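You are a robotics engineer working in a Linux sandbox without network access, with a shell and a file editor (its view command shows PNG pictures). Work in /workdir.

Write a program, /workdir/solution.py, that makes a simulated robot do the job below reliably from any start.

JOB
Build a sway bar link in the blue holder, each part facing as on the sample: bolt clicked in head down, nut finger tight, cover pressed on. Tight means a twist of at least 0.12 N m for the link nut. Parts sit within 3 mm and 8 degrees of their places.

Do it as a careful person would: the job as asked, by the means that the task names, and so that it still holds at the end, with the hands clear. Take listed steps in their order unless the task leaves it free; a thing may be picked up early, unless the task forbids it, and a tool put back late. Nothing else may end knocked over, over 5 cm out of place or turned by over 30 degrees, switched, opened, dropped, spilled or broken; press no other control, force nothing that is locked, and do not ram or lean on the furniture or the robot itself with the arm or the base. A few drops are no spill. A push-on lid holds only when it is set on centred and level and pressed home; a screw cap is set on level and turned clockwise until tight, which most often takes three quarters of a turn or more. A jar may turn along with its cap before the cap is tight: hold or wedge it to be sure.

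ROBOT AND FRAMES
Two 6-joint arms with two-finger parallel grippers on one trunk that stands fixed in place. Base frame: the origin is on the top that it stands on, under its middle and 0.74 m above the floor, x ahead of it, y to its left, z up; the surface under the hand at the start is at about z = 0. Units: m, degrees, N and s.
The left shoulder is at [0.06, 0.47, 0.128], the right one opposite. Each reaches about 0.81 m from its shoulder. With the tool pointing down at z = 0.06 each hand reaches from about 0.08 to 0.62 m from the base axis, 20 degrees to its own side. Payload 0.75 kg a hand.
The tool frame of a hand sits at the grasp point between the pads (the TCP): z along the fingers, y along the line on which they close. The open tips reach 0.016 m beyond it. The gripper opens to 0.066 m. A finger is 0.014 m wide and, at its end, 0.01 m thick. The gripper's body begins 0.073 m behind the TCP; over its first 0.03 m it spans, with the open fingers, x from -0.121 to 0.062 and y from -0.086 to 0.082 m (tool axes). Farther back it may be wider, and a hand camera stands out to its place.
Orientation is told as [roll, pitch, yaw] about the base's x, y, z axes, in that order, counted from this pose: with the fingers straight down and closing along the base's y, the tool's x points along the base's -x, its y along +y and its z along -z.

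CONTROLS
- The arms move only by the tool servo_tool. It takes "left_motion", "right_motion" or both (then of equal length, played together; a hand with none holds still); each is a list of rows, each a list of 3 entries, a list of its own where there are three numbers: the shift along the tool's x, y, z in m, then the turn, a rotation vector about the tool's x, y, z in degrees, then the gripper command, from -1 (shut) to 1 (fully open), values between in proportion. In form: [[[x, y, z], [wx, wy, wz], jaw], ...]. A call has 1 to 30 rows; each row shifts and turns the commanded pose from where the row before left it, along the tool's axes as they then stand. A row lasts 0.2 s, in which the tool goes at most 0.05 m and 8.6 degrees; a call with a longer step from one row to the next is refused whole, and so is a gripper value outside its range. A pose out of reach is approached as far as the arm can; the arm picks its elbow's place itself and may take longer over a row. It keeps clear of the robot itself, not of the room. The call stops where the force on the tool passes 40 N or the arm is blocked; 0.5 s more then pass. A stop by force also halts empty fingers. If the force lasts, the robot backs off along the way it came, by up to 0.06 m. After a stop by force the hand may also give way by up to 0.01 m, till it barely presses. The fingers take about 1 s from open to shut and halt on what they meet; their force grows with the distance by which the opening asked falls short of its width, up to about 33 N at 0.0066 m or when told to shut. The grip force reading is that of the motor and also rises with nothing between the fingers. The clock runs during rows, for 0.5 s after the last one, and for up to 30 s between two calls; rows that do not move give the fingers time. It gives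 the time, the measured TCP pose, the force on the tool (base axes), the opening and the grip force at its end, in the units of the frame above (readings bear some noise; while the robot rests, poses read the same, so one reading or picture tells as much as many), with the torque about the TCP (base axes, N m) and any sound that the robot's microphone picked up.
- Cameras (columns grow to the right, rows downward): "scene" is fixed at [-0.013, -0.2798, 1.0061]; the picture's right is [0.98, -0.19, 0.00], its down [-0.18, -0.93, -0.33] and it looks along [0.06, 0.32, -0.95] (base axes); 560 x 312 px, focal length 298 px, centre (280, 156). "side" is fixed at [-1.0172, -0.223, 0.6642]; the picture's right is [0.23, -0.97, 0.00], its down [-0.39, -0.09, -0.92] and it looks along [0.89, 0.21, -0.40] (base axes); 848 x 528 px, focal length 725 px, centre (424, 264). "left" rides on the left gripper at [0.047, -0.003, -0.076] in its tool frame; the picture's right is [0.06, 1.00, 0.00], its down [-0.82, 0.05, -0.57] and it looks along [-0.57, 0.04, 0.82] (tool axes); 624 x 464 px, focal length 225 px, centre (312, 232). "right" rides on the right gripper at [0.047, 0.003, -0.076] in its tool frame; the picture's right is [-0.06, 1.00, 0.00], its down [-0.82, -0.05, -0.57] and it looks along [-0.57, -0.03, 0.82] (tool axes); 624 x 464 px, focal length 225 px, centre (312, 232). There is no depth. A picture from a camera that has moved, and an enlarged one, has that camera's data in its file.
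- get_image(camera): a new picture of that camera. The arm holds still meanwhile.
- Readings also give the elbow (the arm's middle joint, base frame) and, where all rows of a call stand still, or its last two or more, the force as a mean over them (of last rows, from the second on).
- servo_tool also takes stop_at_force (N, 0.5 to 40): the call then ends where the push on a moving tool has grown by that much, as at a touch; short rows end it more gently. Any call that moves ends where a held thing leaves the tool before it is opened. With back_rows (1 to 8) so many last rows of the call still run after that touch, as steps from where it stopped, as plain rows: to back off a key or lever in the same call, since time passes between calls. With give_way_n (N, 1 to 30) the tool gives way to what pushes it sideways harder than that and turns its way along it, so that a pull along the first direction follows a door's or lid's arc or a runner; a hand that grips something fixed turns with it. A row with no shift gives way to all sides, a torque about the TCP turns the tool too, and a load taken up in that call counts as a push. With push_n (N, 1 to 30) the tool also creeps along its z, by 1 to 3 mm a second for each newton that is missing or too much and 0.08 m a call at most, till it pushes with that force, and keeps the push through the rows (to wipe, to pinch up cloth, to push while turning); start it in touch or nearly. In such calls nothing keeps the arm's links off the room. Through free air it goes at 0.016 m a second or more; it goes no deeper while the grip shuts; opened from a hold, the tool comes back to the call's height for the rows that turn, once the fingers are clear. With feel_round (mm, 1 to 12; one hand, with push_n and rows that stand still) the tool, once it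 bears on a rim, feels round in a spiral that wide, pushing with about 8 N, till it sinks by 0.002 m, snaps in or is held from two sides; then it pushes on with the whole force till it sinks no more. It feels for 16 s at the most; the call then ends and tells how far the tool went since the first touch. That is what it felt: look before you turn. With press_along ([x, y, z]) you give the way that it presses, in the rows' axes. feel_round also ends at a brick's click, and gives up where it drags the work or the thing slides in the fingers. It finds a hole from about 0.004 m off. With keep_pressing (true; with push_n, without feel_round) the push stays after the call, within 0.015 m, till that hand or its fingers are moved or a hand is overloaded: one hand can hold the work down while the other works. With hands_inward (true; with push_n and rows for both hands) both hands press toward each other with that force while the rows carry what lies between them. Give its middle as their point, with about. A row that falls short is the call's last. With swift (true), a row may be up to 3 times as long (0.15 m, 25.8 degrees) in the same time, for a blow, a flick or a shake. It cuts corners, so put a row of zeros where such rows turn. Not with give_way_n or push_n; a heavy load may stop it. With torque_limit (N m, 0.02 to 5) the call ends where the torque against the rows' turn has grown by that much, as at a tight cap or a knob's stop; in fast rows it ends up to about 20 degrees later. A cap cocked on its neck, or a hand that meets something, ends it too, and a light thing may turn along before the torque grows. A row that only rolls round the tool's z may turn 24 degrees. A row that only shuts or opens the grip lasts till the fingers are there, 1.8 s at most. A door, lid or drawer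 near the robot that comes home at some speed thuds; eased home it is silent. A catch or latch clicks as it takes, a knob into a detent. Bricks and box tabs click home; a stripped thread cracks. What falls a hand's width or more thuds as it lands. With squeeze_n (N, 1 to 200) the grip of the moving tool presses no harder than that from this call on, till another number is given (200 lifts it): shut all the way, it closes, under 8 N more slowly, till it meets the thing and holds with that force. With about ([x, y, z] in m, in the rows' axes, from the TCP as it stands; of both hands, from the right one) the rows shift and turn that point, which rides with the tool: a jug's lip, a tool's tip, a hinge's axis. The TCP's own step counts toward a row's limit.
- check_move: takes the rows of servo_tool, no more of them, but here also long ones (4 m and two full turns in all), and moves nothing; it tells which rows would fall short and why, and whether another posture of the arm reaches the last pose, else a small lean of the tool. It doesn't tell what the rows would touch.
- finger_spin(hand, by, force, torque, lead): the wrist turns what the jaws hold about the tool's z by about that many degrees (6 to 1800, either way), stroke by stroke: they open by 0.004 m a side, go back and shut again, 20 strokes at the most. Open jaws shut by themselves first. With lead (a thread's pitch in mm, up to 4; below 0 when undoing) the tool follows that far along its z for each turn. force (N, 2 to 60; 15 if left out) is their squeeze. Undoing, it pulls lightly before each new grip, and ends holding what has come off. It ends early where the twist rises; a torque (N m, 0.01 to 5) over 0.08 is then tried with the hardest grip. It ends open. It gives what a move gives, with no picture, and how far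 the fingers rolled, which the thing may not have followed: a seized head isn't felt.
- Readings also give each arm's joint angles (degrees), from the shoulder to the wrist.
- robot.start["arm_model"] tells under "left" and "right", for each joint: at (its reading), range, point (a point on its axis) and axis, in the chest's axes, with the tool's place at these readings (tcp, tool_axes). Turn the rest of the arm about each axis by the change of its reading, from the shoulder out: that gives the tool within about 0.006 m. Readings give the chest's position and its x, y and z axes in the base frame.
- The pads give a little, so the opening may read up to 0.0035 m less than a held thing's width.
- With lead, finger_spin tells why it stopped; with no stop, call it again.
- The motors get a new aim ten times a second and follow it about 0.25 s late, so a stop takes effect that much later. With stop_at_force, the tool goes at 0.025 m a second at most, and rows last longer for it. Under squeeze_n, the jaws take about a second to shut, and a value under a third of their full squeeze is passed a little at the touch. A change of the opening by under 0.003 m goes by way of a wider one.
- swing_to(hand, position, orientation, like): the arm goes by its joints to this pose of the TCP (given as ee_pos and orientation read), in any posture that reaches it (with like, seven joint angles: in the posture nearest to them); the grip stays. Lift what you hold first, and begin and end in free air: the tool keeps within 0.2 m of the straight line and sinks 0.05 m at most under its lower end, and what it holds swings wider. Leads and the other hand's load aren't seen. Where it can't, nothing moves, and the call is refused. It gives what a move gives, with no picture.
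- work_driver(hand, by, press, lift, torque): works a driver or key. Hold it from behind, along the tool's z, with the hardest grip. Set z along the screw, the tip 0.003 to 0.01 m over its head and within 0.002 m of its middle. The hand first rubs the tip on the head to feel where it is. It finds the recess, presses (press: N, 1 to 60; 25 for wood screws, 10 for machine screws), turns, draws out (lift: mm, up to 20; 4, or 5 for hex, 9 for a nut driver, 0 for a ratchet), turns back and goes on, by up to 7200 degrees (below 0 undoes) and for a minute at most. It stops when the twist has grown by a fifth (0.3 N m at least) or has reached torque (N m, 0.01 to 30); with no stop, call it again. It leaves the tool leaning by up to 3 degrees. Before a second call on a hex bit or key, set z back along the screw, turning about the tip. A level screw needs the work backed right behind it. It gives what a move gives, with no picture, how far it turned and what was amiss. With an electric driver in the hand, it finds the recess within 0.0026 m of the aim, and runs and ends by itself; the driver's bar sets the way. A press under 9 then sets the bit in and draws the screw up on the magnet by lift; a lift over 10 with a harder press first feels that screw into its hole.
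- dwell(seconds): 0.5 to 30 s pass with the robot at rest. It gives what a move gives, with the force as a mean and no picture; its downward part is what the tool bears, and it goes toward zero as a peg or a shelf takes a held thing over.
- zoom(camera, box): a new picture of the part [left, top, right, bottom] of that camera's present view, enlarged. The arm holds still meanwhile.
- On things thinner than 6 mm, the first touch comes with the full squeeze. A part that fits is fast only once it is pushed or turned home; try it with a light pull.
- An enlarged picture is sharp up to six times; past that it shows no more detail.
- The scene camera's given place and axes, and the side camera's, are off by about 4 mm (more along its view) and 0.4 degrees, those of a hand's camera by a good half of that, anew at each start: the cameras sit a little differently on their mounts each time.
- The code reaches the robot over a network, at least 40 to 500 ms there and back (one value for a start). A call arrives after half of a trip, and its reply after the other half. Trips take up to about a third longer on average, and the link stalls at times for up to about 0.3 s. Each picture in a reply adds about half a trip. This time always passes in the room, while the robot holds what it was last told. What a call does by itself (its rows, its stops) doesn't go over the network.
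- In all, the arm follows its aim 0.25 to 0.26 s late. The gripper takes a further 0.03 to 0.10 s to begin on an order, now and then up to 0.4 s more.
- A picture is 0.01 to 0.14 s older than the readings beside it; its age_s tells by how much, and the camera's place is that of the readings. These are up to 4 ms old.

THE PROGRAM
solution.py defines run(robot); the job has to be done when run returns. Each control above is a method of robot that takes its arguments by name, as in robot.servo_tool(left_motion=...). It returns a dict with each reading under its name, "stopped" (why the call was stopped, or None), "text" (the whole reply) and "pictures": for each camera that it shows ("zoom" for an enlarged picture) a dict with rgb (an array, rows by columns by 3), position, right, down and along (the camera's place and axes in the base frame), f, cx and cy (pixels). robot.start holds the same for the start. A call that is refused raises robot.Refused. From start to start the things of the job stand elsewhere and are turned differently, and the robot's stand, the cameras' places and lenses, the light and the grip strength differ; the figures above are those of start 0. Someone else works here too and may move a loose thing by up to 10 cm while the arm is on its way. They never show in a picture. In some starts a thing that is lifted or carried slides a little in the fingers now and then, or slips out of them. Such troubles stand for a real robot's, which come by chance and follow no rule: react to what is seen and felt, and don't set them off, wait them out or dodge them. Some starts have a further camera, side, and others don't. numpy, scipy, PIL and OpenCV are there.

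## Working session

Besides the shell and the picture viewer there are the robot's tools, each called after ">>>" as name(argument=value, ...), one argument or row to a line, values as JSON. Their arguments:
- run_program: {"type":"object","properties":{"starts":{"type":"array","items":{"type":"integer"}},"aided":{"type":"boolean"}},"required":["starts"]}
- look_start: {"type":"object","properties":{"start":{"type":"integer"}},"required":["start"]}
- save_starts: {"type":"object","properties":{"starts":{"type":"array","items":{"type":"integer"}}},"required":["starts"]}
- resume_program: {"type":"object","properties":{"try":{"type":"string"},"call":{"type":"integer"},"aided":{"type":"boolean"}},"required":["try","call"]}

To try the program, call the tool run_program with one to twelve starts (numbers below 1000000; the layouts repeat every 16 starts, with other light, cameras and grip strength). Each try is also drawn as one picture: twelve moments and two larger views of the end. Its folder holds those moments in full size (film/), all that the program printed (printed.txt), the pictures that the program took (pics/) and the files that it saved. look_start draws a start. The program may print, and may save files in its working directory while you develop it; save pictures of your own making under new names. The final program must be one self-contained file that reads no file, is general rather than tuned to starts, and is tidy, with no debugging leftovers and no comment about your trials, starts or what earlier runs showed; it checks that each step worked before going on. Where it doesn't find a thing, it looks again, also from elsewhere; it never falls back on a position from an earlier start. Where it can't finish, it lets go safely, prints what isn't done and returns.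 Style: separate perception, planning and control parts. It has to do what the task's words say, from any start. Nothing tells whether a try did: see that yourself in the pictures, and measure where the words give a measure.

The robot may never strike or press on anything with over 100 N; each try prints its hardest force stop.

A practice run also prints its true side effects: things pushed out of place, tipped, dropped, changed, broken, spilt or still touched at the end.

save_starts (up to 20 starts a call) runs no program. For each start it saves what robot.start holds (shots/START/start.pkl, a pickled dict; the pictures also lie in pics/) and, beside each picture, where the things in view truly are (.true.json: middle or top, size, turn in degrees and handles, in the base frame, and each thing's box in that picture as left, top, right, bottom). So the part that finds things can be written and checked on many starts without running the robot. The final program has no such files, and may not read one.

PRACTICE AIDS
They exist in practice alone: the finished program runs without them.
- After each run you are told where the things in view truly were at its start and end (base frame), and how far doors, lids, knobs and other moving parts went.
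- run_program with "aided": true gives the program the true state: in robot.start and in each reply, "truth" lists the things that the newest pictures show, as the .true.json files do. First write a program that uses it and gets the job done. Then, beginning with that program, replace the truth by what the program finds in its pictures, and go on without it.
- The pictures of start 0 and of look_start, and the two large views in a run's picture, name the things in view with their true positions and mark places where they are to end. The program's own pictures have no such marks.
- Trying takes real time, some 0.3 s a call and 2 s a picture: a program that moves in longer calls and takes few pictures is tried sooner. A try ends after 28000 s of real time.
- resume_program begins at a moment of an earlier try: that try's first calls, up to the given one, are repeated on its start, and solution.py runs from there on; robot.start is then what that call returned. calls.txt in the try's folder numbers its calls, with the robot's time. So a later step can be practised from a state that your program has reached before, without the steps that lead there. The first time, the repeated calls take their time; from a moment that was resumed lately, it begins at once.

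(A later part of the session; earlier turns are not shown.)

```bash
cd /workdir/src; cat b_shapes.py c_fit.py e_calib.py
```

```text
# ======================================================================
# Perception: solid models of the things, and their edges as seen from an eye
# ======================================================================

class Lathe:
    """A solid of revolution about z from a counter-clockwise (r, z) outline in mm."""

    CELL = 0.1 * MM

    def __init__(self, outline, at=(0, 0), crease=24 * DEG):
        self.outline = np.array(outline, float) * MM
        self.at = np.r_[at, 0.0] * MM
        side = np.roll(self.outline, -1, axis=0) - self.outline
        self.length = np.linalg.norm(side, axis=1)
        self.normal = np.c_[side[:, 1], -side[:, 0]] / self.length[:, None]
        self.sharp = (self.normal * np.roll(self.normal, 1, axis=0)).sum(1) < np.cos(crease)
        self.low = self.outline[:, 1].min()
        cells = np.round((self.outline - [0, self.low]) / self.CELL).astype(np.int32) + [0, 4]
        solid = np.zeros(cells.max(0)[::-1] + 5, np.uint8)
        cv2.fillPoly(solid, [cells], 1)
        self.solid = cv2.erode(solid, np.ones((3, 3))).astype(bool)

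    def inside(self, points):
        q = points - self.at
        i = np.clip((q[..., 2] - self.low) / self.CELL + 4.5, 0, self.solid.shape[0] - 1).astype(int)
        j = np.minimum(np.hypot(q[..., 0], q[..., 1]) / self.CELL + 0.5, self.solid.shape[1] - 1).astype(int)
        return self.solid[i, j]

    def edges(self, eye, step):
        eye = eye - self.at
        reach, bearing = np.hypot(eye[0], eye[1]), np.arctan2(eye[1], eye[0])
        points, tangents = [], []
        for k, (r, z) in enumerate(self.outline):
            if r > 0:
                a = bearing + np.linspace(0, 2 * np.pi, max(12, int(2 * np.pi * r / step)), endpoint=False)
                front = [nr * (reach * np.cos(a - bearing) - r) + nz * (eye[2] - z) > 0
                         for nr, nz in (self.normal[k - 1], self.normal[k])]
                a = a[(front[0] | front[1]) if self.sharp[k] else (front[0] != front[1])]
                points.append(np.c_[r * np.cos(a), r * np.sin(a), np.full(len(a), z)])
                tangents.append(np.c_[-np.sin(a), np.cos(a), 0 * a])
            nr, nz = self.normal[k]
            grazing = (nr * r + nz * (z - eye[2])) / (nr * reach) if nr * reach > 1e-9 else 2
            if abs(grazing) < 1:
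                n = max(1, int(self.length[k] / step))
                side = self.outline[(k + 1) % len(self.outline)] - (r, z)
                rz = (r, z) + np.outer((np.arange(n) + 0.5) / n, side)
                for a in (bearing - np.arccos(grazing), bearing + np.arccos(grazing)):
                    points.append(np.outer(rz[:, 0], heading(a)) + np.outer(rz[:, 1], UP))
                    tangents.append(np.tile(unit(side[0] * heading(a) + side[1] * UP), (n, 1)))
        return np.vstack(points) + self.at, np.vstack(tangents)


class Wire:
    """Straight edges that hide nothing."""

    def __init__(self, corners):
        corners = np.array(corners, float) * MM
        self.lines = list(zip(corners[:-1], corners[1:]))

    def inside(self, points):
        return np.zeros(points.shape[:-1], bool)

    def edges(self, eye, step):
        points, tangents = [], []
        for a, b in self.lines:
            n = max(1, int(norm(b - a) / step))
            points.append(a + np.outer((np.arange(n) + 0.5) / n, b - a))
            tangents.append(np.tile(unit(b - a), (n, 1)))
        return np.vstack(points), np.vstack(tangents)


class Prism(Wire):
    """A convex solid between a counter-clockwise polygon at one height and the same or another one above, in mm."""

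    def __init__(self, polygon, low, high, top=None, skin=0.12 * MM):
        below = np.c_[polygon, np.full(len(polygon), low)] * MM
        above = np.c_[polygon if top is None else top, np.full(len(polygon), high)] * MM
        sides = np.cross(np.roll(below, -1, axis=0) - below, above - below)
        self.normal = np.vstack([sides / np.linalg.norm(sides, axis=1)[:, None], -UP, UP])
        self.offset = (self.normal * np.vstack([below, below[0], above[0]])).sum(1) - skin
        self.lines = list(zip(below, above))
        for ring in (below, above):
            self.lines += list(zip(ring, np.roll(ring, -1, axis=0)))

    def inside(self, points):
        return (points @ self.normal.T < self.offset).all(-1)


class Placed:
    """A shape at a pose, as one solid of a larger shape."""

    def __init__(self, shape, pose):
        self.shape, self.pose, self.back = shape, pose, pose.inv

    def inside(self, points):
        return self.shape.inside(self.back(points))

    def edges(self, eye, step):
        points, tangents = self.shape.edges(self.back(eye), step)
        return self.pose(points), tangents @ self.pose.R.T


class Shape:
    """Solids, less pockets, in the thing's own frame."""

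    MARCH = np.r_[0.3:3:0.3, 3:30:0.7, 30:60:2.0, 60:200:6] * MM

    def __init__(self, solids, pockets=()):
        self.solids, self.pockets = list(solids), list(pockets)
        points = np.vstack([s.edges(np.array([1.0, 0.3, 1.0]), 3 * MM)[0] for s in self.solids])
        self.low, self.high = points.min(0), points.max(0)
        self.size = norm(self.high - self.low)

    def inside(self, points):
        filled = np.any([s.inside(points) for s in self.solids], axis=0)
        for pocket in self.pockets:
            filled &= ~pocket.inside(points)
        return filled

    def hides(self, points, eye, march=None):
        """Which of the points this shape hides from the eye."""
        march = self.MARCH[self.MARCH < self.size] if march is None else march
        way = eye - points
        way /= np.linalg.norm(way, axis=1)[:, None]
        return self.inside(points[:, None] + march[:, None] * way[:, None]).any(1)

    def edges(self, eye, step):
        found = [s.edges(eye, step) for s in self.solids + self.pockets]
        points, tangents = (np.vstack(x) for x in zip(*found))
        seen = ~self.hides(points, eye)
        return points[seen], tangents[seen]


def hexagon(across_flats, at=(0, 0), turn=30 * DEG):
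    return [heading(turn + k * 60 * DEG)[:2] * across_flats / np.sqrt(3) + at for k in range(6)]


def rectangle(width, length):
    return [(x * width / 2, y * length / 2) for x, y in ((1, -1), (1, 1), (-1, 1), (-1, -1))]


def post(radius, low, high, at=(0, 0)):
    return Lathe([(0, low), (radius, low), (radius, high), (0, high)], at)


# ======================================================================
# Perception: pictures, and fitting a model's edges to them
# ======================================================================

class View:
    """A picture with its lens and the pose that its camera is believed to have."""

    def __init__(self, picture, source=None):
        self.source, self.q = source, None
        self.rgb = np.ascontiguousarray(picture["rgb"])
        self.f = float(picture["f"])
        self.centre = np.array([picture["cx"], picture["cy"]], float)
        self.size = np.array(self.rgb.shape[1::-1])
        axes = np.array([picture["right"], picture["down"], picture["along"]], float).T
        self.told = Pose(Rotation.from_matrix(axes).as_matrix(), picture["position"])
        self.pose = self.told
        self.blind = np.zeros(self.rgb.shape[:2], bool)
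        self.tone = np.sqrt(self.rgb.astype(np.float32) + 6)
        self.blurred = {}

    def pixels(self, points):
        q = self.pose.inv(points)
        return self.centre + self.f * q[..., :2] / np.maximum(q[..., 2:], 1e-3)

    def ray(self, pixel):
        pixel = np.asarray(pixel, float)
        return np.concatenate([(pixel - self.centre) / self.f, np.ones_like(pixel[..., :1])], -1) @ self.pose.R.T

    def at_height(self, pixel, z):
        way = self.ray(pixel)
        return self.pose.p + way * (z - self.pose.p[2]) / way[..., 2:]

    def pixel_size(self, point):
        return max(self.pose.inv(point)[2], 0.02) / self.f

    def shows(self, points, margin=2):
        uv = self.pixels(points)
        ok = (uv > margin).all(-1) & (uv < self.size - margin).all(-1)
        ij = np.clip(uv, 0, self.size - 1).astype(int)
        return ok & ~self.blind[ij[..., 1], ij[..., 0]]

    def sample(self, uv, blur):
        if blur not in self.blurred:
            self.blurred[blur] = cv2.GaussianBlur(self.tone, (0, 0), blur)
        uv = (uv - 0.5).astype(np.float32)
        return cv2.remap(self.blurred[blur], uv[..., 0], uv[..., 1], cv2.INTER_LINEAR,
                         borderMode=cv2.BORDER_REPLICATE)


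class Fit:
    """A fitted pose in the base frame and in the camera's, the share of edges that were found, and how firm it is."""

    def __init__(self, view, pose, score=0.0, information=None, count=0):
        self.pose, self.seen, self.score, self.count = pose, view.pose.inv * pose, score, count
        self.information = np.zeros((6, 6)) if information is None else information

    def worth(self):
        return self.score * np.sqrt(self.count)


def best_of(fits):
    return max(fits, key=lambda fit: fit.score)


def spread(shift, tilt, spin=None, axis=UP):
    """The information matrix of a pose that is known to so many m and radians."""
    information = np.zeros((6, 6))
    information[:3, :3] = np.diag(1 / np.broadcast_to(shift, 3) ** 2)
    along = np.outer(axis, axis)
    information[3:, 3:] = (np.eye(3) - along) / tilt ** 2 + along / (spin or tilt) ** 2
    return information


def pinned(point, pose, shift):
    """The information matrix of a pose of which one point is known to so many m."""
    slope = np.c_[np.eye(3), -np.cross(np.eye(3), point - pose.p)]
    return slope.T @ slope / shift ** 2


def visible_edges(view, shape, pose, hiders=(), spacing=5):
    """Points on the edges that the view shows of a shape, with their pixels and normals there."""
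    step = spacing * view.pixel_size(pose((shape.low + shape.high) / 2))
    points, tangents = shape.edges(pose.inv(view.pose.p), min(step, shape.size / 25))
    points, tangents = pose(points), tangents @ pose.R.T
    keep = view.shows(points)
    for hider in hiders:
        keep &= ~hider(points, view.pose.p)
    points, tangents = points[keep], tangents[keep]
    uv = view.pixels(points)
    along = view.pixels(points + 1e-4 * tangents) - uv
    length = np.maximum(np.linalg.norm(along, axis=1), 1e-9)
    keep = np.diff(np.cumsum(np.minimum(1.3 * length / length.max(initial=1e-9), 1)).astype(int), prepend=0) > 0
    return points[keep], uv[keep], (np.c_[-along[:, 1], along[:, 0]] / length[:, None])[keep]


def hidden_by(shape, pose):
    """A test of which points a shape at a pose hides from an eye."""
    def test(points, eye):
        if len(points) == 0:
            return np.zeros(0, bool)
        local, eye = pose.inv(points), pose.inv(eye)
        way = eye - local
        way /= np.linalg.norm(way, axis=1)[:, None]
        nearest = (((shape.low + shape.high) / 2 - local) * way).sum(1)
        march = nearest[:, None] + np.linspace(-0.5, 0.5, 60) * shape.size
        return (shape.inside(local[:, None] + march[..., None] * way[:, None]) & (march > 0.3 * MM)).any(1)
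    return test


def edge_strength(view, uv, normals, reach, stride=1.0):
    """How strongly the picture changes across each edge point, at offsets along its normal."""
    offsets = np.arange(-reach - 1, reach + 2) * stride
    line = uv[:, None] + offsets[:, None] * normals[:, None]
    side = 1.5 * np.c_[normals[:, 1], -normals[:, 0]][:, None]
    blur = 0.7 if stride < 1.5 else 1.5
    middle, left, right = (view.sample(line + k * side, blur) for k in (0, -1, 1))
    profile = (middle + left + right) / 3
    across = np.linalg.norm(profile[:, 2:] - profile[:, :-2], axis=2) / 2
    along = np.linalg.norm(left - right, axis=2)[:, 1:-1] / 3 * stride
    return offsets[1:-1], np.maximum(across - 0.7 * along, 0)


def find_edges(view, uv, normals, scatter):
    """For each edge point the offset of the likeliest edge along its normal, and a weight of 0 to 1."""
    stride = max(1.0, scatter / 5)
    offsets, strength = edge_strength(view, uv, normals, int(2.5 * scatter / stride) + 2, stride)
    before, here, after = strength[:, :-2], strength[:, 1:-1], strength[:, 2:]
    peak = (here >= before) & (here > after)
    clear = np.maximum(here - 0.5 * np.median(strength, axis=1)[:, None], 0)
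    worth = peak * clear / (clear + EDGE_CONTRAST)
    best = (worth * np.exp(-0.5 * (offsets[1:-1] / (1.3 * scatter)) ** 2)).argmax(1)
    rows = np.arange(len(uv))
    a, b, c = before[rows, best], here[rows, best], after[rows, best]
    fine = np.clip(0.5 * (a - c) / np.minimum(a - 2 * b + c, -1e-6), -0.5, 0.5)
    return offsets[1:-1][best] + fine * stride, worth[rows, best]


EDGE_CONTRAST = 0.2


def edge_jacobian(view, points, normals, origin):
    """Pixels by which edge points move along their normals for a step of the pose about origin."""
    q = view.pose.inv(points)
    slope = np.c_[normals, -(normals * q[:, :2]).sum(1) / q[:, 2]] * view.f / q[:, 2:]
    slope = slope @ view.pose.R.T
    return np.c_[slope, np.cross(points - origin, slope)]


def fit_edges(view, shape, pose, prior, scatters=(6, 4, 2.5, 1.5, 1.2), hiders=(), anchor=None):
    """Refine a pose until the shape's edges lie on the picture's; prior ties it to the anchor."""
    anchor = anchor or pose
    information, score, points = np.zeros((6, 6)), 0.0, []
    for scatter in scatters:
        points, uv, normals = visible_edges(view, shape, pose, hiders)
        if len(points) < 12:
            return Fit(view, pose)
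        found, worth = find_edges(view, uv, normals, scatter)
        jacobian = edge_jacobian(view, points, normals, pose.p)
        drift, step = pose.minus(anchor), np.zeros(6)
        noise = max(0.35, 0.25 * scatter) ** 2 * max(1.0, len(points) / 30)
        for _ in range(6):
            miss = found - jacobian @ step
            weight = worth / (1 + (miss / (0.6 * scatter)) ** 2) ** 2
            information = jacobian.T @ (jacobian * weight[:, None]) / noise
            step = np.linalg.solve(information + prior, jacobian.T @ (weight * found) / noise - prior @ drift)
        pose = pose.nudged(step)
        score = float(np.mean(worth * np.exp(-0.5 * (found - jacobian @ step) ** 2)))
    return Fit(view, pose, score, information, len(points))


def slide_to_edges(view, shape, pose, reach, hiders=(), keep=3):
    """The best places for a shape when it is slid across the picture by up to reach (m)."""
    points, uv, normals = visible_edges(view, shape, pose, hiders, spacing=7)
    if len(points) < 12:
        return [pose]
    middle = points.mean(0)
    scale = view.pixel_size(middle)
    shrink = float(np.clip(shape.size / scale / 130, 1, 4))
    low, high = (np.clip(x, 0, view.size).astype(int) for x in (uv.min(0) - reach / scale - 16, uv.max(0) + reach / scale + 16))
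    small = cv2.resize(view.tone[low[1]:high[1], low[0]:high[0]], None, fx=1 / shrink, fy=1 / shrink, interpolation=cv2.INTER_AREA)
    small = cv2.GaussianBlur(small, (0, 0), 0.7)
    gx, gy = (cv2.Sobel(small, cv2.CV_32F, *d) / 8 for d in ((1, 0), (0, 1)))
    span = int(reach / scale / shrink) + 1
    total = np.zeros((2 * span + 1, 2 * span + 1), np.float32)
    sector = np.round(np.arctan2(normals[:, 1], normals[:, 0]) / (np.pi / 8)).astype(int) % 8
    for k in np.unique(sector):
        c, s = np.cos(k * np.pi / 8), np.sin(k * np.pi / 8)
        across = np.linalg.norm(gx * c + gy * s, axis=2) - np.linalg.norm(gy * c - gx * s, axis=2)
        across = np.maximum(across, 0)
        layer = cv2.GaussianBlur(across / (across + 1.5 * EDGE_CONTRAST), (0, 0), 1.0)
        layer = np.pad(layer.astype(np.float32), span + 1)
        for u, v in ((uv[sector == k] - low) / shrink).astype(int) + 1:
            total += layer[v:v + 2 * span + 1, u:u + 2 * span + 1]
    peaks = np.argwhere(total == cv2.dilate(total, np.ones((5, 5))))
    peaks = peaks[np.argsort(-total[peaks[:, 0], peaks[:, 1]])][:keep]
    return [pose.moved(view.pose.R[:, :2] @ (peak[::-1] - span) * shrink * scale) for peak in peaks]


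def locate(view, shape, pose, prior, reach, hiders=(), keep=3, shakes=()):
    """Search within reach of a pose and return the best fit; shakes are steps that may free it of false edges."""
    fits = [fit_edges(view, shape, start, prior, hiders=hiders)
            for start in slide_to_edges(view, shape, pose, reach, hiders, keep)]
    for step in shakes:
        fits.append(fit_edges(view, shape, max(fits, key=Fit.worth).pose.nudged(step), prior, hiders=hiders))
    return max(fits, key=Fit.worth)


def depth_shakes(view, pose, share=0.025):
    return [np.r_[sign * share * (pose.p - view.pose.p), 0, 0, 0] for sign in (1, -1)]


def turn_shakes(angle):
    return [sign * angle * np.eye(6)[k] for k in (3, 4) for sign in (1, -1)]


# ======================================================================
# Perception: where the hands and cameras truly are, learnt from the pictures
# ======================================================================

class Unknown:
    """Some numbers that are to be estimated, with a first guess and how far it may be off."""

    def __init__(self, span, sigma, guess):
        self.span, self.sigma = span, np.array(sigma, float)
        self.guess = np.zeros(len(sigma)) + guess
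        self.value = self.guess.copy()


class Sighting:
    """A pose that a camera saw: a fixture's, or without a place that of the camera's own fingertips."""

    def __init__(self, view, fit, place, noise):
        self.source, self.q, self.told, self.place = view.source, view.q, view.told, place
        self.seen, self.score = fit.seen, fit.score
        self.weight = np.linalg.cholesky(np.linalg.inv(noise)).T


def standing(place):
    x, y, yaw = place.value
    return Pose(rot_z(yaw), (x, y, 0))


class Calibration:
    """Joint offsets, camera mounts and the fixtures' places, fitted to all sightings so far."""

    GATE = 6.0

    def __init__(self, start):
        self.unknowns, self.sightings, self.places, self.cover = [], [], {}, np.zeros((0, 0))
        self.footing, self.told_mount = {}, {}
        for side in SIDES:
            tool, camera = told_pose(start, side), View(start["pictures"][side]).told
            self.footing[side] = flat(camera.p - tool(HAND_CAMERA[side]))
            self.told_mount[side] = tool.moved(self.footing[side]).inv * camera
        self.offsets = {side: self.unknown(np.array([1.3, 1.0, 0.9, 3.2, 1.7, 3.0]) * DEG) for side in SIDES}
        self.mounts = {side: self.unknown([4 * MM] * 3 + [0.25 * DEG] * 3) for side in SIDES}
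        self.mounts["scene"] = self.unknown([6 * MM] * 3 + [0.5 * DEG] * 3)

    def unknown(self, sigma, guess=0.0):
        self.unknowns.append(Unknown(np.arange(len(sigma)) + len(self.cover), sigma, guess))
        self.cover = block_diag(self.cover, np.diag(np.square(sigma)))
        return self.unknowns[-1]

    def joints(self, reply, side):
        """An arm's joints as they are read, allowing for the footing by which its camera's told place differs."""
        return joints_for(side, told_pose(reply, side).moved(self.footing[side]))

    def slip(self, side):
        """True less read joint angles."""
        return self.offsets[side].value

    def tool(self, side, q):
        return tool_at(side, q + self.slip(side))

    def mount(self, side):
        return self.told_mount[side].nudged(self.mounts[side].value)

    def camera(self, view):
        if view.source in SIDES:
            return self.tool(view.source, view.q) * self.mount(view.source)
        return view.told.nudged(self.mounts[view.source].value)

    def adopt(self, view):
        """Give a view its camera's true pose."""
        if view.source in SIDES:
            view.q = joints_for(view.source, view.told * self.told_mount[view.source].inv)
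        view.pose = self.camera(view)
        return view

    def landmark(self, name):
        return standing(self.places[name])

    def place_landmark(self, name, pose):
        self.places[name] = self.unknown([30 * MM, 30 * MM, 10 * DEG], (pose.p[0], pose.p[1], pose.yaw))

    def slope(self, function, source, place=None):
        """A function's value, and its derivative by the unknowns of a camera and a place."""
        here = function()
        slope = np.zeros((len(here), len(self.cover)))
        for unknown in filter(None, (self.offsets.get(source), self.mounts[source], place)):
            for k, column in enumerate(unknown.span):
                unknown.value[k] += 1e-6
                slope[:, column] = (function() - here) / 1e-6
                unknown.value[k] -= 1e-6
        return here, slope

    def miss(self, sighting):
        def function():
            if sighting.place is None:
                return (self.mount(sighting.source) * sighting.seen).p
            return (self.camera(sighting) * sighting.seen).minus(standing(sighting.place))
        return self.slope(function, sighting.source, sighting.place)

    def doubt(self, view, name):
        """How far (m) a fixture may lie from where the view's camera expects it."""
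        _, slope = self.slope(lambda: self.camera(view).inv(self.landmark(name).p), view.source, self.places[name])
        return float(np.sqrt(np.linalg.eigvalsh(slope @ self.cover @ slope.T)[-1]))

    def learn(self, view, fit, name=None):
        """Take in a fit of a fixture, or of the fingertips, unless it is at odds with all else."""
        if name is None:
            noise = np.eye(3) * (0.3 * MM) ** 2
        else:
            ray = np.r_[fit.pose.p - view.pose.p, 0, 0, 0]
            scale, tilt = np.array((0.008, 1.0 * DEG) if name == "holder" else (0.003, 0.2 * DEG)) * max(1, 2.5 * norm(ray))
            noise = (np.linalg.inv(fit.information + spread(0.1, 1.0)) + np.outer(ray, ray) * scale ** 2
                     + np.linalg.inv(spread(0.35 * MM, tilt, 0.2 * DEG)))
        sighting = Sighting(view, fit, self.places.get(name), noise)
        miss, slope = self.miss(sighting)
        surprise = np.sqrt(miss @ np.linalg.solve(slope @ self.cover @ slope.T + noise, miss))
        self.last = (surprise, miss)  #D
        if surprise > self.GATE:
            poorer = [s for s in self.sightings if s.source == view.source and s.place is sighting.place
                      and s.score < fit.score - 0.1]
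            self.unlearn(poorer)
            return bool(poorer) and self.learn(view, fit, name)
        self.sightings.append(sighting)
        self.solve()
        view.pose = self.camera(view)
        return True

    def unlearn(self, sightings):
        if sightings:
            self.sightings = [s for s in self.sightings if s not in sightings]
            self.solve()

    def solve(self):
        prior = np.concatenate([unknown.sigma for unknown in self.unknowns]) ** -2
        for turn in range(3):
            information = np.diag(prior)
            pull = prior * np.concatenate([unknown.guess - unknown.value for unknown in self.unknowns])
            for sighting in self.sightings:
                miss, slope = (sighting.weight @ x for x in self.miss(sighting))
                trust = 1.0 if turn == 0 and sighting is self.sightings[-1] else 1 / (1 + miss @ miss / 25)
                information = information + trust * slope.T @ slope
                pull -= trust * slope.T @ miss
            self.cover = np.linalg.inv(information)
            step = self.cover @ pull
            for unknown in self.unknowns:
                unknown.value += step[unknown.span]
```

```bash
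cd /workdir/src; cat g_detect.py h_space.py; cat ../dev/vl.py ../dev/ed.py
```

```text
# ======================================================================
# Perception: finding things in a view
# ======================================================================

TABLE_COLOUR = np.array([0.28, 0.47, 0.53], np.float32)
CELL = 2 * MM
PLAN = np.stack(np.meshgrid(np.arange(-0.25, 0.45, CELL), np.arange(-0.45, 0.45, CELL), indexing="ij"), -1)


def disc(radius):
    return cv2.getStructuringElement(cv2.MORPH_ELLIPSE, (2 * int(max(radius, 1)) + 1,) * 2)


def silhouette(view, shape, pose):
    mask = np.zeros(view.blind.shape, np.uint8)
    for solid in shape.solids:
        points = pose(solid.edges(pose.inv(view.pose.p), 10 * MM)[0])
        points = points[view.pose.inv(points)[:, 2] > 0.03]
        if len(points) > 2:
            cv2.fillConvexPoly(mask, cv2.convexHull(np.clip(view.pixels(points), -2e4, 2e4).astype(np.int32)), 1)
    return mask > 0


def colour_masks(view):
    """Which pixels have the colours of the table and of the things on it, once the table's is made the usual one."""
    smooth = cv2.GaussianBlur(view.rgb.astype(np.float32), (0, 0), 0.7)
    red, green, blue = cv2.split(smooth)
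    teal = (green > 1.15 * red + 3) & (blue > 1.1 * red + 3) & (blue < 1.33 * green) & ~view.blind
    table = np.median(smooth[teal], axis=0) if teal.sum() > 500 else 255 * TABLE_COLOUR
    hue, strength, value = cv2.split(cv2.cvtColor(smooth * (TABLE_COLOUR / table), cv2.COLOR_RGB2HSV))
    masks = {"table": (np.abs(hue - 193) < 11) & (strength > 0.3) & (value > 0.2),
             "blue": (hue > 205) & (hue < 238) & (strength > 0.26) & (value > 0.3),
             "wood": (hue > 26) & (hue < 46) & (strength > 0.27) & (strength < 0.6),
             "red": ((hue < 15) | (hue > 340)) & (strength > 0.45) & (value > 0.12),
             "yellow": (hue < 70) & ((hue > 42) & (strength > 0.6) | (hue > 47) & (strength > 0.4)) & (value > 0.45),
             "gold": (hue < 85) & ((hue > 45) & (strength > 0.33) | (hue > 35) & (strength > 0.56)),
             "black": (value < 0.35) & ((strength < 0.33) | (value < 0.2)),
             "steel": (strength < 0.22) & (value > 0.3),
             "pale": (strength < 0.3) & (value > 0.6)}
    return {name: mask & ~view.blind for name, mask in masks.items()}


def colour_match(view, mask, shape, pose):
    """How well a mask fills a shape's outline and leaves the border around it empty, 1 at best."""
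    inside = silhouette(view, shape, pose)
    border = (cv2.dilate(inside.astype(np.uint8), disc(4 * MM / view.pixel_size(pose.p))) > 0) & ~inside & ~view.blind
    inside &= ~view.blind
    return float(mask[inside].mean() - 0.7 * mask[border].mean()) if inside.any() and border.any() else 0.0


def from_above(view, layer, z, plan=PLAN):
    """A layer of the picture as it falls on the plan of the table, for things at a height."""
    uv = (view.pixels(np.dstack([plan, np.full(plan.shape[:2], z)])) - 0.5).astype(np.float32)
    return cv2.remap(layer.astype(np.float32), uv[..., 0], uv[..., 1], cv2.INTER_LINEAR)


def best_slabs(own, table, shape, count):
    """Poses at which a rectangular plate best covers its own colour with the table around it."""
    half = shape.high[:2] / CELL
    span = np.arange(-int(norm(half)) - 8, int(norm(half)) + 9)
    cells = np.stack(np.meshgrid(span, span, indexing="ij"), -1)
    best, best_yaw = np.full(own.shape, -9.0), np.zeros(own.shape)
    for yaw in np.arange(0, 180, 5) * DEG:
        beyond = (np.abs(cells @ rot_z(yaw)[:2, :2]) - half).max(-1)
        inside, ring = beyond < 0, (beyond > 1) & (beyond < 7)
        kernel = (inside / inside.sum() - 0.7 * ring / ring.sum()).astype(np.float32)
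        score = cv2.filter2D(own - table, -1, kernel, borderType=cv2.BORDER_CONSTANT)
        best_yaw[score > best], best = yaw, np.maximum(best, score)
    found = []
    for _ in range(count):
        cell = np.unravel_index(best.argmax(), best.shape)
        if best[cell] > 0.75:
            found.append(Pose(rot_z(best_yaw[cell]), np.r_[PLAN[cell], 0]))
        best[np.linalg.norm(PLAN - PLAN[cell], axis=-1) < 2 * min(shape.high[:2])] = -9
    return found


def fit_flat(view, shape, pose, reach=8 * MM):
    """Fit a shape that stands level at a known height."""
    loose = view.source in SIDES
    return locate(view, shape, pose, spread((0.02, 0.02, 0.01 if loose else 0.002), (2 if loose else 0.3) * DEG, 5 * DEG),
                  reach, keep=2)


def fit_fixture(view, bare, stocked, pose, doubt, hiders=()):
    """Fit a fixture that a hand's camera may see by doubt (m) from a pose; the parts on it settle what its edges leave open."""
    def apart(a, b):
        return norm(a.pose.minus(b.pose) * np.repeat([1, 0.1], 3)) > 1.5 * MM
    prior, ray = spread(30 * MM, 5 * DEG), pose.p - view.pose.p
    changes = product((-0.08, 0, 0.08), (-5 * DEG, 0, 5 * DEG)) if doubt > 3 * MM else product((-0.025, 0, 0.025), [0])
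    starts = [pose.nudged(np.r_[farther * ray, turn * unit(ray)]) for farther, turn in changes]
    fits = sorted((fit_edges(view, bare, slid, prior, (10, 7, 4, 2.5, 1.5), hiders) for start in starts
                   for slid in slide_to_edges(view, bare, start, 3 * doubt + 3 * MM, hiders, keep=1)), key=Fit.worth)
    rivals = fits[-1:] + [fit for fit in fits if apart(fit, fits[-1])][-1:]
    best = best_of(fit_edges(view, stocked, fit.pose, prior, hiders=hiders) for fit in rivals)
    for step in depth_shakes(view, pose) + turn_shakes(2.5 * DEG):
        fit = fit_edges(view, bare, best.pose.nudged(step), prior, hiders=hiders)
        if apart(fit, best):
            best = best_of([best, fit_edges(view, stocked, fit.pose, prior, (2.5, 1.5, 1.2), hiders)])
    return best


def find_holder(view, masks):
    slabs = best_slabs(from_above(view, masks["blue"], 0.008), from_above(view, masks["table"], 0), HOLDER, 3)
    return max((fit_flat(view, HOLDER, pose) for pose in slabs), key=lambda fit: fit.score, default=None)


def find_slabs(view, masks):
    return best_slabs(from_above(view, masks["wood"], 0.009), from_above(view, masks["table"], 0), BOARD, 2)


def find_boards(view, masks):
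    """Fits of the parts boards by name; what stands on the pegs tells which is which, and which way round."""
    def score(shape, pose):
        return fit_edges(view, shape, pose, spread(0.8 * MM, 0.5 * DEG), (2.5, 1.5, 1.2)).score

    def pegs_match(pose):
        return np.mean([score(kind.shape, pose * place) for kind, place in SHARED_PEGS])

    found = {}
    for slab in find_slabs(view, masks):
        slab = fit_flat(view, BOARD, slab).pose
        pose = max((slab, slab * Pose(rot_z(np.pi))), key=pegs_match)
        nut, cup = score(NUT.shape, pose * PEGGED["nut board"][-1][1]), score(BOLT_CUP, pose)
        if pegs_match(pose) > 0.35 and max(nut - 0.1, cup) > 0.38:
            name = "nut board" if nut > cup + 0.17 else "bolt board"
            found[name] = fit_edges(view, FIXTURES[name], pose, spread(2 * MM, 0.5 * DEG), (2, 1.2))
    return found


def find_sample(view, masks, boards):
    """The sample's foot: a wooden square under a column with red bushings and a yellow cover."""
    def share(mask, z, radius):
        kernel = disc(radius / CELL).astype(np.float32)
        return cv2.filter2D(from_above(view, mask, z), -1, kernel / kernel.sum())
    wood = masks["wood"].copy()
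    for board in boards:
        wood &= ~silhouette(view, BOARD, board)
    foot = share(wood | masks["red"] | masks["gold"], 0.02, 0.038) - share(masks["table"], 0.02, 0.038)
    stack = sum(share(masks[colour], z, 0.008) for colour, z in (("red", 0.05), ("red", 0.15), ("yellow", 0.18)))
    score = foot + 0.4 * stack + 0.3 * share(masks["table"], 0, 0.08)
    cell = np.unravel_index(score.argmax(), score.shape)
    if foot[cell] < 0.3 or stack[cell] < 0.6:
        return None
    fit = best_of(fit_flat(view, SAMPLE, Pose(rot_z(a * DEG), np.r_[PLAN[cell], 0]), 25 * MM) for a in range(0, 90, 10))
    note('sample', foot[cell], stack[cell], PLAN[cell], fit.pose.p, fit.score)
    return flat(fit.pose.p) if fit.score > 0.35 else None


def find_table(view, masks):
    """Cells of the plan that the view shows to be the table's top."""
    return cv2.morphologyEx((from_above(view, masks["table"], 0) > 0.5).astype(np.uint8), cv2.MORPH_OPEN, disc(3)) > 0


def find_clutter(view, masks, table):
    """Boxes around pale things on the table that have no part in the job, such as the sign."""
    pale = ((from_above(view, masks["pale"], 0.02) > 0.5) & table).astype(np.uint8)
    pale = cv2.morphologyEx(cv2.morphologyEx(pale, cv2.MORPH_CLOSE, disc(4)), cv2.MORPH_OPEN, disc(5))
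    boxes = []
    for outline in cv2.findContours(pale, cv2.RETR_EXTERNAL, cv2.CHAIN_APPROX_SIMPLE)[0]:
        middle, size, turn = cv2.minAreaRect(outline[:, 0, ::-1].astype(np.float32))
        middle = PLAN[0, 0] + np.array(middle) * CELL
        if norm(middle) > 0.08 and max(size) * CELL > 0.05:
            boxes.append((Pose(rot_z(turn * DEG), np.r_[middle, 0.024]), np.r_[np.array(size) * CELL / 2 + 3 * MM, 0.024]))
    return boxes


def blobs(view, mask, kind):
    """(pixel, way across the table) of patches of a mask that are about as large as a part."""
    ground = view.at_height(view.size / 2, 0) if view.ray(view.size / 2)[2] < -0.3 else view.pose(0.3 * UP)
    scale = view.pixel_size(ground)
    mask = cv2.morphologyEx(mask.astype(np.uint8), cv2.MORPH_CLOSE, disc(1.5 * MM / scale))
    if kind is SPACER:
        mask &= 1 - cv2.dilate(cv2.morphologyEx(mask, cv2.MORPH_OPEN, disc(0.018 / scale)), disc(2 * MM / scale))
    mask = cv2.morphologyEx(mask, cv2.MORPH_OPEN, disc((3 if kind is SPACER else 0.7) * MM / scale))
    found = []
    for outline in cv2.findContours(mask, cv2.RETR_EXTERNAL, cv2.CHAIN_APPROX_SIMPLE)[0]:
        middle, size, turn = cv2.minAreaRect(outline)
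        point = view.at_height(middle, 0.015)
        extent = np.array(size) * view.pixel_size(point)
        if view.ray(middle)[2] < -0.2 and 0.45 * kind.width < extent.min() and extent.max() < 1.6 * kind.shape.size:
            along = heading(turn * DEG + (size[1] > size[0]) * np.pi / 2)[:2]
            found.append((np.array(middle) + 0.5, unit(view.at_height(middle + 3 * along, 0.015) - point)))
    return found


def dark_bores(view):
    """(pixel, contrast) of round black spots within a lighter rim, as the mouth of a standing spacer is."""
    plan = cv2.resize(PLAN, None, fx=2, fy=2)
    value = from_above(view, np.where(view.blind, 0, view.rgb.max(2) + 12.0), 2 * SPACER.half, plan)
    core, light = cv2.dilate(value, disc(3)), cv2.dilate(value, disc(1))
    rim = np.min([np.roll(light, np.round(7 * heading(a)[:2]).astype(int), (0, 1)) for a in np.arange(12) * 30 * DEG], axis=0)
    contrast = (1 - core / np.maximum(rim, 1)) * (cv2.erode(value, disc(8)) > 0)
    spots = np.argwhere((contrast > 0.2) & (contrast == cv2.dilate(contrast, disc(6))))
    return [(view.pixels(np.r_[plan[i, j], 2 * SPACER.half]), float(contrast[i, j])) for i, j in spots]


def resting_poses(view, kind, pixel, floor, way=None):
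    """The ways that a part seen at a pixel may lie; floor gives the height of what is under a point."""
    poses = []
    for tilt, height in kind.rests:
        point = view.at_height(pixel, height * MM)
        point = view.at_height(pixel, height * MM + floor(point))
        if tilt % 180 == 0:
            ways = [heading(0)]
        elif way is not None and kind.half > 2 * kind.radius:
            ways = [way] if kind.two_ended else [way, -way]
        else:
            ways = [heading(a * DEG) for a in range(0, 180 if kind.two_ended else 360, 45)]
        poses += [pose_along(np.cos(tilt * DEG) * UP + np.sin(tilt * DEG) * w, point) for w in ways]
    return [pose * Pose(rot_z(a * DEG)) for pose in poses for a in ((0, 20, 40) if kind is NUT else (0,))]


def spins(shape, pose):
    """A pose, and for the nut's corners some more that are turned about its axis."""
    return [pose * Pose(rot_z(a * DEG)) for a in ((0, 20, -20) if shape is NUT.shape else (0,))]


def fit_held(view, shape, pose, hiders=()):
    """Fit a part that the fingers hold, near a pose."""
    prior = spread(3 * MM, (1 if shape is BOLT_END else 5) * DEG, 20 * DEG, pose.axis)
    return best_of(locate(view, shape, start, prior, 4 * MM, hiders, keep=2) for start in spins(shape, pose))


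def fit_swivelled(view, kind, pose, pivot, hiders=()):
    """Fit a part that may have slid in the fingers and turned by any angle about the line between them."""
    def attempt(start):
        return locate(view, kind.shape, start, spread(5 * MM, 10 * DEG, 20 * DEG, start.axis), 9 * MM, hiders, keep=1)
    angles = np.arange(0, 180 if kind in (NUT,) else 360, 15) * DEG
    fits = [attempt(pivot * Pose(rot_y(angle)) * pivot.inv * pose) for angle in angles]
    return best_of(fit_held(view, kind.shape, fit.pose, hiders) for fit in sorted(fits, key=lambda fit: -fit.score)[:3])


def fit_head(view, pose, reach):
    """Fit the bolt to an enlarged picture of its head, with its other end staying where the pose has it."""
    pivot, head = pose(BOLT_TIP.p), -0.079 * UP
    prior = pinned(pivot, pose, 0.1 * MM) + spread(0.01, 3 * DEG, 20 * DEG, pose.axis)
    shank = [lambda points, eye: pose.inv(points)[:, 2] > -0.062]

    def swung(start, place):
        R = turn_onto(start(head) - pivot, place - pivot)
        return fit_edges(view, BOLT_HEAD, Pose(R @ start.R, pivot + R @ (start.p - pivot)), prior, (2, 1.5, 1.2), shank)

    turned = [pose * Pose(rot_z(a * DEG)) for a in range(-30, 30, 8)]
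    rough = best_of(swung(start, slid(head)) for start in turned
                    for slid in slide_to_edges(view, BOLT_HEAD, start, reach, shank, keep=2)).pose
    across = unit(np.cross(view.pose.R[:, 0], pose.axis))
    fit_head.all = [swung(rough, rough(head) + shift * MM * across) for shift in np.arange(-2.8, 3, 0.4)]  #D
    return best_of(swung(rough, rough(head) + shift * MM * across) for shift in np.arange(-2.8, 3, 0.4))


def best_fit(view, kind, poses, hiders=(), height=4 * MM, tilt=12 * DEG):
    """The best fit of a part from several first guesses."""
    def refine(pose, anchor, scatters):
        prior = spread((0.01, 0.01, height), tilt, 20 * DEG, anchor.axis)
        return fit_edges(view, kind.shape, pose, prior, scatters, hiders, anchor)
    rough = max(3.0, 1.5 * MM / view.pixel_size(poses[0].p))
    first = sorted(((refine(pose, pose, (rough, 0.6 * rough, 2)), pose) for pose in poses), key=lambda x: -x[0].score)
    fits = [refine(fit.pose, anchor, (0.6 * rough, 0.4 * rough + 1, 2, 1.5, 1.2)) for fit, anchor in first[:5]]
    best_fit.all = fits  #D
    return best_of(fits)


# ======================================================================
# Planning: free space, and routes through it
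# ======================================================================

class Block:
    """A box, or with two half sizes (radius, half length) a cylinder, that is kept clear of by a berth."""

    def __init__(self, pose, half, berth=0.0, name=""):
        self.pose, self.half, self.berth, self.name = pose, np.array(half, float), berth, name
        self.reach = norm(self.half) + berth

    def distance(self, points):
        q = np.abs((points - self.pose.p) @ self.pose.R)
        if len(self.half) == 2:
            q = np.stack([np.hypot(q[..., 0], q[..., 1]), q[..., 2]], -1)
        q = q - self.half
        return np.linalg.norm(np.maximum(q, 0), axis=-1) + np.minimum(q.max(-1), 0) - self.berth


class Cloud:
    """Balls (x, y, z, radius) that are kept clear of like a block."""

    def __init__(self, balls, berth, name):
        self.balls, self.berth, self.name = balls, berth, name
        self.pose = Pose(None, balls[:, :3].mean(0))
        self.reach = (np.linalg.norm(balls[:, :3] - self.pose.p, axis=1) + balls[:, 3]).max() + berth

    def distance(self, points):
        return (cdist(points, self.balls[:, :3]) - self.balls[:, 3]).min(1) - self.berth


def column(at, radius, low, high, berth=0.0, name=""):
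    return Block(Pose(None, (at[0], at[1], (low + high) / 2)), (radius, (high - low) / 2), berth, name)


ROBOT_BLOCKS = [Block(Pose(rot_y(-20 * DEG), (-0.103, 0, 0.377)), (0.017, 0.3), 4 * MM, "pole"),
                column((0, 0), 0.05, 0, 0.05, 2 * MM, "pole foot"), column((0, 0), 0.042, 0, 0.085, 2 * MM, "pole mount"),
                column((0, 0), 0.03, 0, 0.112, 2 * MM, "pole socket")]
for shoulder in SHOULDER.values():
    ROBOT_BLOCKS += [column(shoulder, 0.062, 0, 0.16, 4 * MM, "turret"),
                     column(shoulder, 0.105, 0, 0.02, 0, "arm foot"),
                     Block(Pose(None, (shoulder[0] - 0.13, shoulder[1], 0.035)), (0.07, 0.05, 0.035), 4 * MM, "arm box")]
GUARDS = [Block(Pose(None, flat(shoulder) + 0.06 * UP), (0, 0), 0.11, "guard") for shoulder in SHOULDER.values()]
OUTSKIRTS = [Block(Pose(None, (x, y, 0.13)), (0.1, 0.25, 0.14), name="outskirts")
             for x, y in ((0.56, -0.2), (0.56, 0.2), (0.51, -0.67), (-0.36, -0.2), (-0.36, 0.2))]
TABLE = Block(Pose(None, (0, 0, -0.5)), (2, 2, 0.5), name="table")


def finger_balls():
    """Balls (x, y, z, radius) that fill a shut gripper's finger on the +y side."""
    balls = []
    for h in (1, 3, 6, 10, 15, 21, 28, 36, 46, 58, 72):
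        inner, outer = 0.07 * h, min(2.2 + 0.42 * h, 31)
        r = (outer - inner) / 2
        low, high = max(-3.2 - 0.4 * h, -29) + r, min(8 + 0.3 * h, 29) - r
        balls += [(x, inner + r, 16.7 - h, r) for x in np.linspace(low, high, 3)]
    return np.array(balls) * MM


FINGER_BALLS = finger_balls()
BODY_BALLS = np.array([(x, y, -86, 17) for x in (-8, 8) for y in range(-70, 71, 20)]
                      + [(51, 0, -82, 13), (34, 0, -90, 12), (-96, 0, -102, 26), (-78, 0, -115, 26), (-45, 0, -122, 22)]
                      + [(0, 0, z, 30) for z in (-125, -160, -200)]) * MM


def gripper_balls(width):
    finger = FINGER_BALLS + [0, width / 2, 0, 0]
    return np.vstack([finger, finger * [1, -1, 1, 1], BODY_BALLS])


def part_balls(kind, pose):
    """Balls that fill a part."""
    if kind is BOLT:
        balls = [(0, 0, z, 5) for z in range(-72, 80, 8)] + [(*heading(k)[:2] * 6, -78.8, 3.2) for k in np.arange(6) * 60 * DEG]
    else:
        radius, half = kind.radius / MM, kind.half / MM
        r = min(0.6 * radius, half)
        balls = [(*heading(a)[:2] * (radius - r), z, r) for a in np.arange(8) * 45 * DEG
                 for z in np.unique(np.linspace(r - half, half - r, int(half / r) + 1))]
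    return placed(np.array(balls) * MM, pose)


def placed(balls, pose):
    return np.c_[pose(balls[:, :3]), balls[:, 3]]


def arm_balls(side, q, wrist):
    elbow, share = elbow_at(side, q), np.linspace(0, 1, 8)[:, None]
    links = np.vstack([wrist + share * (elbow - wrist), elbow + 0.45 * share[1::2] * (SHOULDER[side] - elbow)])
    return np.c_[links, np.full(len(links), 0.036)]


class Space:
    """The room that one arm has, with the balls that its hand and what it holds fill."""

    def __init__(self, side, blocks, balls):
        self.side, self.blocks, self.balls = side, blocks, balls

    def gaps(self, tools, joints=None):
        """For each tool pose the least distance to a block."""
        balls = np.array([placed(self.balls, tool) for tool in tools])
        if joints is not None:
            arms = [arm_balls(self.side, q, tool.p - HAND_LENGTH * tool.axis) for q, tool in zip(joints, tools)]
            balls = np.concatenate([balls, arms], 1)
        centres, radii = balls[..., :3], balls[..., 3]
        least = np.full(len(tools), 0.05)
        for block in self.blocks:
            near = np.linalg.norm(centres - block.pose.p, axis=-1) < block.reach + radii + 0.05
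            if near.any():
                np.minimum.at(least, near.nonzero()[0], block.distance(centres[near]) - radii[near])
        return least

    def gap(self, tools):
        """The least distance along some tool poses; below zero where the arm cannot take one of them."""
        joints = [self.reach(tool) for tool in tools]
        return -1.0 if any(q is None for q in joints) else float(self.gaps(tools, joints).min())

    def reach(self, tool):
        q = joints_for(self.side, tool)
        usable = q is not None and (q > SAFE_LOW).all() and (q < SAFE_HIGH).all() and wrist_radius(q) > 0.05
        return q if usable else None

    def passable(self, a, b, wanted):
        steps = int(stride(a, b) / (8 * MM)) + 2
        joints = np.linspace(a, b, steps)
        return all((self.gaps([tool_at(self.side, q) for q in part], part) >= wanted(part)).all()
                   for part in (joints[::5], joints))

    def route(self, start, goal, berth=20 * MM):
        """Joint waypoints from start to goal that keep the berth, but for as near as the two ends lie."""
        ends = np.array([start, goal])
        end_gaps = self.gaps([tool_at(self.side, q) for q in ends], ends)

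        def wanted(joints):
            away = np.array([stride(joints, end) for end in ends])
            return np.minimum(berth, (end_gaps[:, None] - 1.5 * MM + 0.1 * away).min(0))

        def free(a, b):
            return self.passable(a, b, wanted)

        if free(start, goal):
            return [start, goal]
        path = self.grow_trees(start, goal, free)
        return path and shortened(path, free)

    def grow_trees(self, start, goal, free):
        chance = np.random.default_rng(0)
        trees = [[[start]], [[goal]]]
        for turn in range(500):
            mine, other = trees[turn % 2], trees[1 - turn % 2]
            aim = self.sample(chance, start, goal, min(1.0, 0.3 + turn / 80))
            if aim is None:
                continue
            branch = min(mine, key=lambda path: stride(path[-1], aim))
            share = min(1.0, chance.choice([0.04, 0.1, 0.3]) / max(stride(branch[-1], aim), 1e-9))
            aim = branch[-1] + share * (aim - branch[-1])
            if free(branch[-1], aim):
                mine.append(branch + [aim])
                for far in sorted(other, key=lambda path: stride(path[-1], aim))[:2]:
                    if free(aim, far[-1]):
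                        path = mine[-1] + far[::-1]
                        return path[::-1] if turn % 2 else path
        return None

    def sample(self, chance, start, goal, width):
        """A posture with the tool over the work area, somewhere about the way from start to goal."""
        tool = tool_at(self.side, start + chance.uniform(-0.1, 1.1) * (goal - start))
        point = np.clip(tool.p + width * chance.normal(size=3) * [0.12, 0.12, 0.05] + 0.05 * UP,
                        (-0.15, -0.45, 0.06), (0.36, 0.45, 0.33))
        upright = turn_onto(tool.axis, unit(tool.axis - chance.uniform(0, 2) * UP)) @ tool.R
        return self.reach(Pose(rot_z(width * chance.normal() * 60 * DEG) @ upright, point))


SAFE_LOW = np.maximum(JOINT_LOW + 7 * DEG, np.array([-180, -180, 24, -100, 15, -180]) * DEG)
SAFE_HIGH = JOINT_HIGH - np.array([7, 5, 5, 75, 5, 7]) * DEG
LEVERS = np.array([0.45, 0.45, 0.35, 0.2, 0.2, 0.12])


def stride(a, b):
    """About how far (m) the hand's parts move between two postures."""
    return np.linalg.norm((a - b) * LEVERS, axis=-1)


def shortened(path, free):
    for _ in range(2):
        dense = [path[0]] + [a + share * (b - a) for a, b in zip(path, path[1:]) for share in (0.33, 0.67, 1)]
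        path, k = [dense[0]], 0
        while k < len(dense) - 1:
            k = next((j for j in range(len(dense) - 1, k + 1, -1) if free(dense[k], dense[j])), k + 1)
            path.append(dense[k])
        path.reverse()
    return path
import pickle,glob,sys,json,time
import os
for _f in sorted(os.listdir('/workdir/src')):
    if _f.endswith('.py'): exec(compile(open('/workdir/src/'+_f).read(),_f,'exec'))
from mont import mont
np.set_printoptions(precision=2,suppress=True,linewidth=200)
_L={}
def log(run):
    if run not in _L: _L[run]={e['n']:e for e in pickle.load(open(f'/workdir/runs/{run}/log.pkl','rb'))}
    return _L[run]
def view(run,n):
    c=dict(list(log(run)[n]['r']['cams'].values())[0]);c['rgb']=cv2.imread(f'/workdir/runs/{run}/im_{n:04d}.png')[:,:,::-1]
    return View(c,log(run)[n]['args']['camera'])
def draw(v,items,k=2,crop=True,hiders=()):
    im=cv2.resize(v.rgb[:,:,::-1],None,fx=k,fy=k,interpolation=cv2.INTER_CUBIC);U=[]
    for sh,po in items:
        P,uv,n=visible_edges(v,sh,po,hiders);U.append(uv)
        for u in uv: cv2.circle(im,tuple(int(round((x*k-0.5)*16)) for x in u),14,(0,255,0),-1,cv2.LINE_AA,4)
    if crop and len(np.vstack(U)):
        U=np.vstack(U)*k;c=(U.min(0)+U.max(0))/2;r=max((U.max(0)-U.min(0)).max()*0.58,30)
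        im=cv2.getRectSubPix(im,(int(2*r),int(2*r)),tuple(map(float,c)))
    return im
def shapefit(make,x0,obs,free,prior=None,sc=(5,3,2,1.5,1.2,1.2)):
    """obs: list of [view,pose]; make(dict)->Shape"""
    x=dict(x0)
    for s in sc:
        sh=make(x);Js=[];n=len(free);rows=[]
        for i,o in enumerate(obs):
            v,po=o[:2];P,uv,nr=visible_edges(v,sh,po,spacing=3);f,w=find_edges(v,uv,nr,s)
            J=np.zeros((len(P),n+6*len(obs)));J[:,n+6*i:n+6*i+6]=edge_jacobian(v,P,nr,po.p)
            for j,k in enumerate(free):
                y=dict(x);y[k]+=0.02;P2,uv2,n2=visible_edges(v,make(y),po,spacing=3)
                from scipy.spatial import cKDTree
                d,ix=cKDTree(np.c_[P2,n2*0.002]).query(np.c_[P,nr*0.002])
                dd=((uv2[ix]-uv)*(nr+n2[ix])/2).sum(1)/0.02;dd[d>0.0006]=0;dd[np.abs(dd)>2*v.f/v.pose.inv(po.p)[2]*MM]=0;J[:,j]=dd
            rows.append((J,f,w))
        J,f,w=(np.concatenate(z) for z in zip(*rows));st=np.zeros(J.shape[1])
        pr=np.diag(np.r_[np.ones(n)*3,np.tile([1e3,1e3,1e3,100,100,100],len(obs))])
        for _ in range(8):
            W=w/(1+((f-J@st)/(0.6*s))**2)**2;H=J.T@(J*W[:,None])+pr;st=np.linalg.solve(H,J.T@(W*f))
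        for j,k in enumerate(free): x[k]+=st[j]
        for i,o in enumerate(obs): o[1]=o[1].nudged(st[n+6*i:n+6*i+6])
    sd=np.sqrt(np.diag(np.linalg.inv(H)))[:n]
    print({k:(round(float(x[k]),2),round(float(s),2)) for k,s in zip(free,sd)},'score',np.mean(w*np.exp(-0.5*(f-J@st)**2)))
    return x
def heat(v,po,rmax,z0,z1,st=0.1,rmin=3):
    a=np.linspace(0,2*np.pi,90,endpoint=False);rs=np.arange(rmin,rmax,st);zs=np.arange(z0,z1,st)
    b=cv2.GaussianBlur(v.tone,(0,0),0.8);gx,gy=(cv2.Sobel(b,cv2.CV_32F,*d)/8 for d in ((1,0),(0,1)));g=np.sqrt((gx**2+gy**2).sum(2));g=(g/(g+0.3)).astype(np.float32)
    H=[]
    for z in zs:
        P=np.stack([rs[:,None]*np.cos(a),rs[:,None]*np.sin(a),np.full((len(rs),len(a)),z)],-1)*MM
        uv=(v.pixels(po(P))-0.5).astype(np.float32);H.append(cv2.remap(g,uv[...,0],uv[...,1],cv2.INTER_LINEAR).mean(1))
    H=np.array(H);pk=np.argwhere(H==cv2.dilate(H,np.ones((9,7))));pk=pk[np.argsort(-H[pk[:,0],pk[:,1]])][:10]
    return H,[(round(float(rs[j]),2),round(float(zs[i]),2),round(float(H[i,j]),2)) for i,j in pk]
def pv(run,n):
    c=json.load(open(f'/workdir/runs/{run}/pics/{n}.json'));c['rgb']=cv2.imread(f'/workdir/runs/{run}/pics/{n}.png')[:,:,::-1];return View(c)
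def truth(s):
    T={}
    for f in glob.glob(f'/workdir/shots/{s%16}/pics/*.true.json'):
        for t in json.load(open(f))['things']: T[(t['name'],tuple(t['centre']))]=t
    return list(T.values())

def start(s): return pickle.load(open(f'/workdir/shots/{s}/start.pkl','rb'))
def tboards(s):
    o={}
    for t in truth(s):
        if t['name']=='bolt board': o['bolt board']=Pose(rot_z(t['yaw']*DEG),t['centre'][:2]+[0])
        if t['name']=='link nut':
            R=rot_z((t['yaw']+180)*DEG);o['nut board']=Pose(R,flat(t['centre'])-R@np.array([-0.03,0.065,0]))
    return o
def mosaic(run):
    c=pickle.load(open(f'/workdir/runs/{run}/mosaic.pkl','rb'));c['rgb']=cv2.imread(f'/workdir/runs/{run}/mosaic.png')[:,:,::-1];v=View(c,'scene');v.blind=v.rgb.max(2)==0;return v
def note(*a): print(*a)
_src=open('/workdir/dev/xlib.py').read()
exec(_src[_src.index('def _named'):_src.index('def checkpoint')]);LOG=None
def restore(run,n): return _U(open('/workdir/runs/%s/ck_%04d.pkl'%(run,n),'rb')).load()
def first_ck(run): return restore(run,int(sorted(glob.glob(f'/workdir/runs/{run}/ck_*'))[0][-8:-4]))
def remosaic(run,rig,n0=None,points=None,detail=0.75*MM):
    L=log(run)
    if n0 is None: n0=min(n for n,e in L.items() if e['fn']=='get_image')
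    it=iter(range(n0,9999));cam=L[n0]['args']['camera']
    def link(control,**k):
        n=next(it);key,c=list(L[n]['r']['cams'].items())[0];c=dict(c);c['rgb']=cv2.imread(f'/workdir/runs/{run}/im_{n:04d}.png')[:,:,::-1];return {'pictures':{key:c}}
    rig.eyes.link=link
    if cam in SIDES: rig.hands[cam].width=0.066
    keep=rig.calibration.mounts['scene'].value.copy()
    if cam=='scene' and n0<15: rig.calibration.mounts['scene'].value[:]=0
    v=rig.eyes.mosaic(cam,WORK_AREA if points is None else points,detail);rig.calibration.mounts['scene'].value[:]=keep
    return rig.calibration.adopt(v)
def mos(s):
    c=pickle.load(open(f'/workdir/tmp/mos/{s}.pkl','rb'));R,p=c['told']
    v=View(dict(rgb=c['rgb'],f=c['f'],cx=c['c'][0],cy=c['c'][1],position=p,right=R[:,0],down=R[:,1],along=R[:,2]),'scene');v.blind=c['blind'].copy();return v
def allmos(): return sorted(int(x[:-4]) for x in os.listdir('/workdir/tmp/mos'))
def fresh_scene(): return Scene(Calibration(start(0)))
def sub(f,a,b,n=1):
    f='/workdir/src/'+f;s=open(f).read();assert a in s,(f,a);assert n==0 or s.count(a)==n,(f,a,s.count(a));open(f,'w').write(s.replace(a,b))
def redef(f,start,new,end=None):
    """replace from the line starting with `start` up to the next def/class at the same or lower indent"""
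    import re
    f='/workdir/src/'+f;s=open(f).read();assert s.count(start)==1,(f,start,s.count(start));i=s.index(start);ind=len(start)-len(start.lstrip())
    m=re.search(r'\n\n+(?= {0,%d}\S)'%ind,s[i:]);j=i+m.start()+1 if m else len(s)
    open(f,'w').write(s[:i]+new.lstrip('\n')+s[j:])
```

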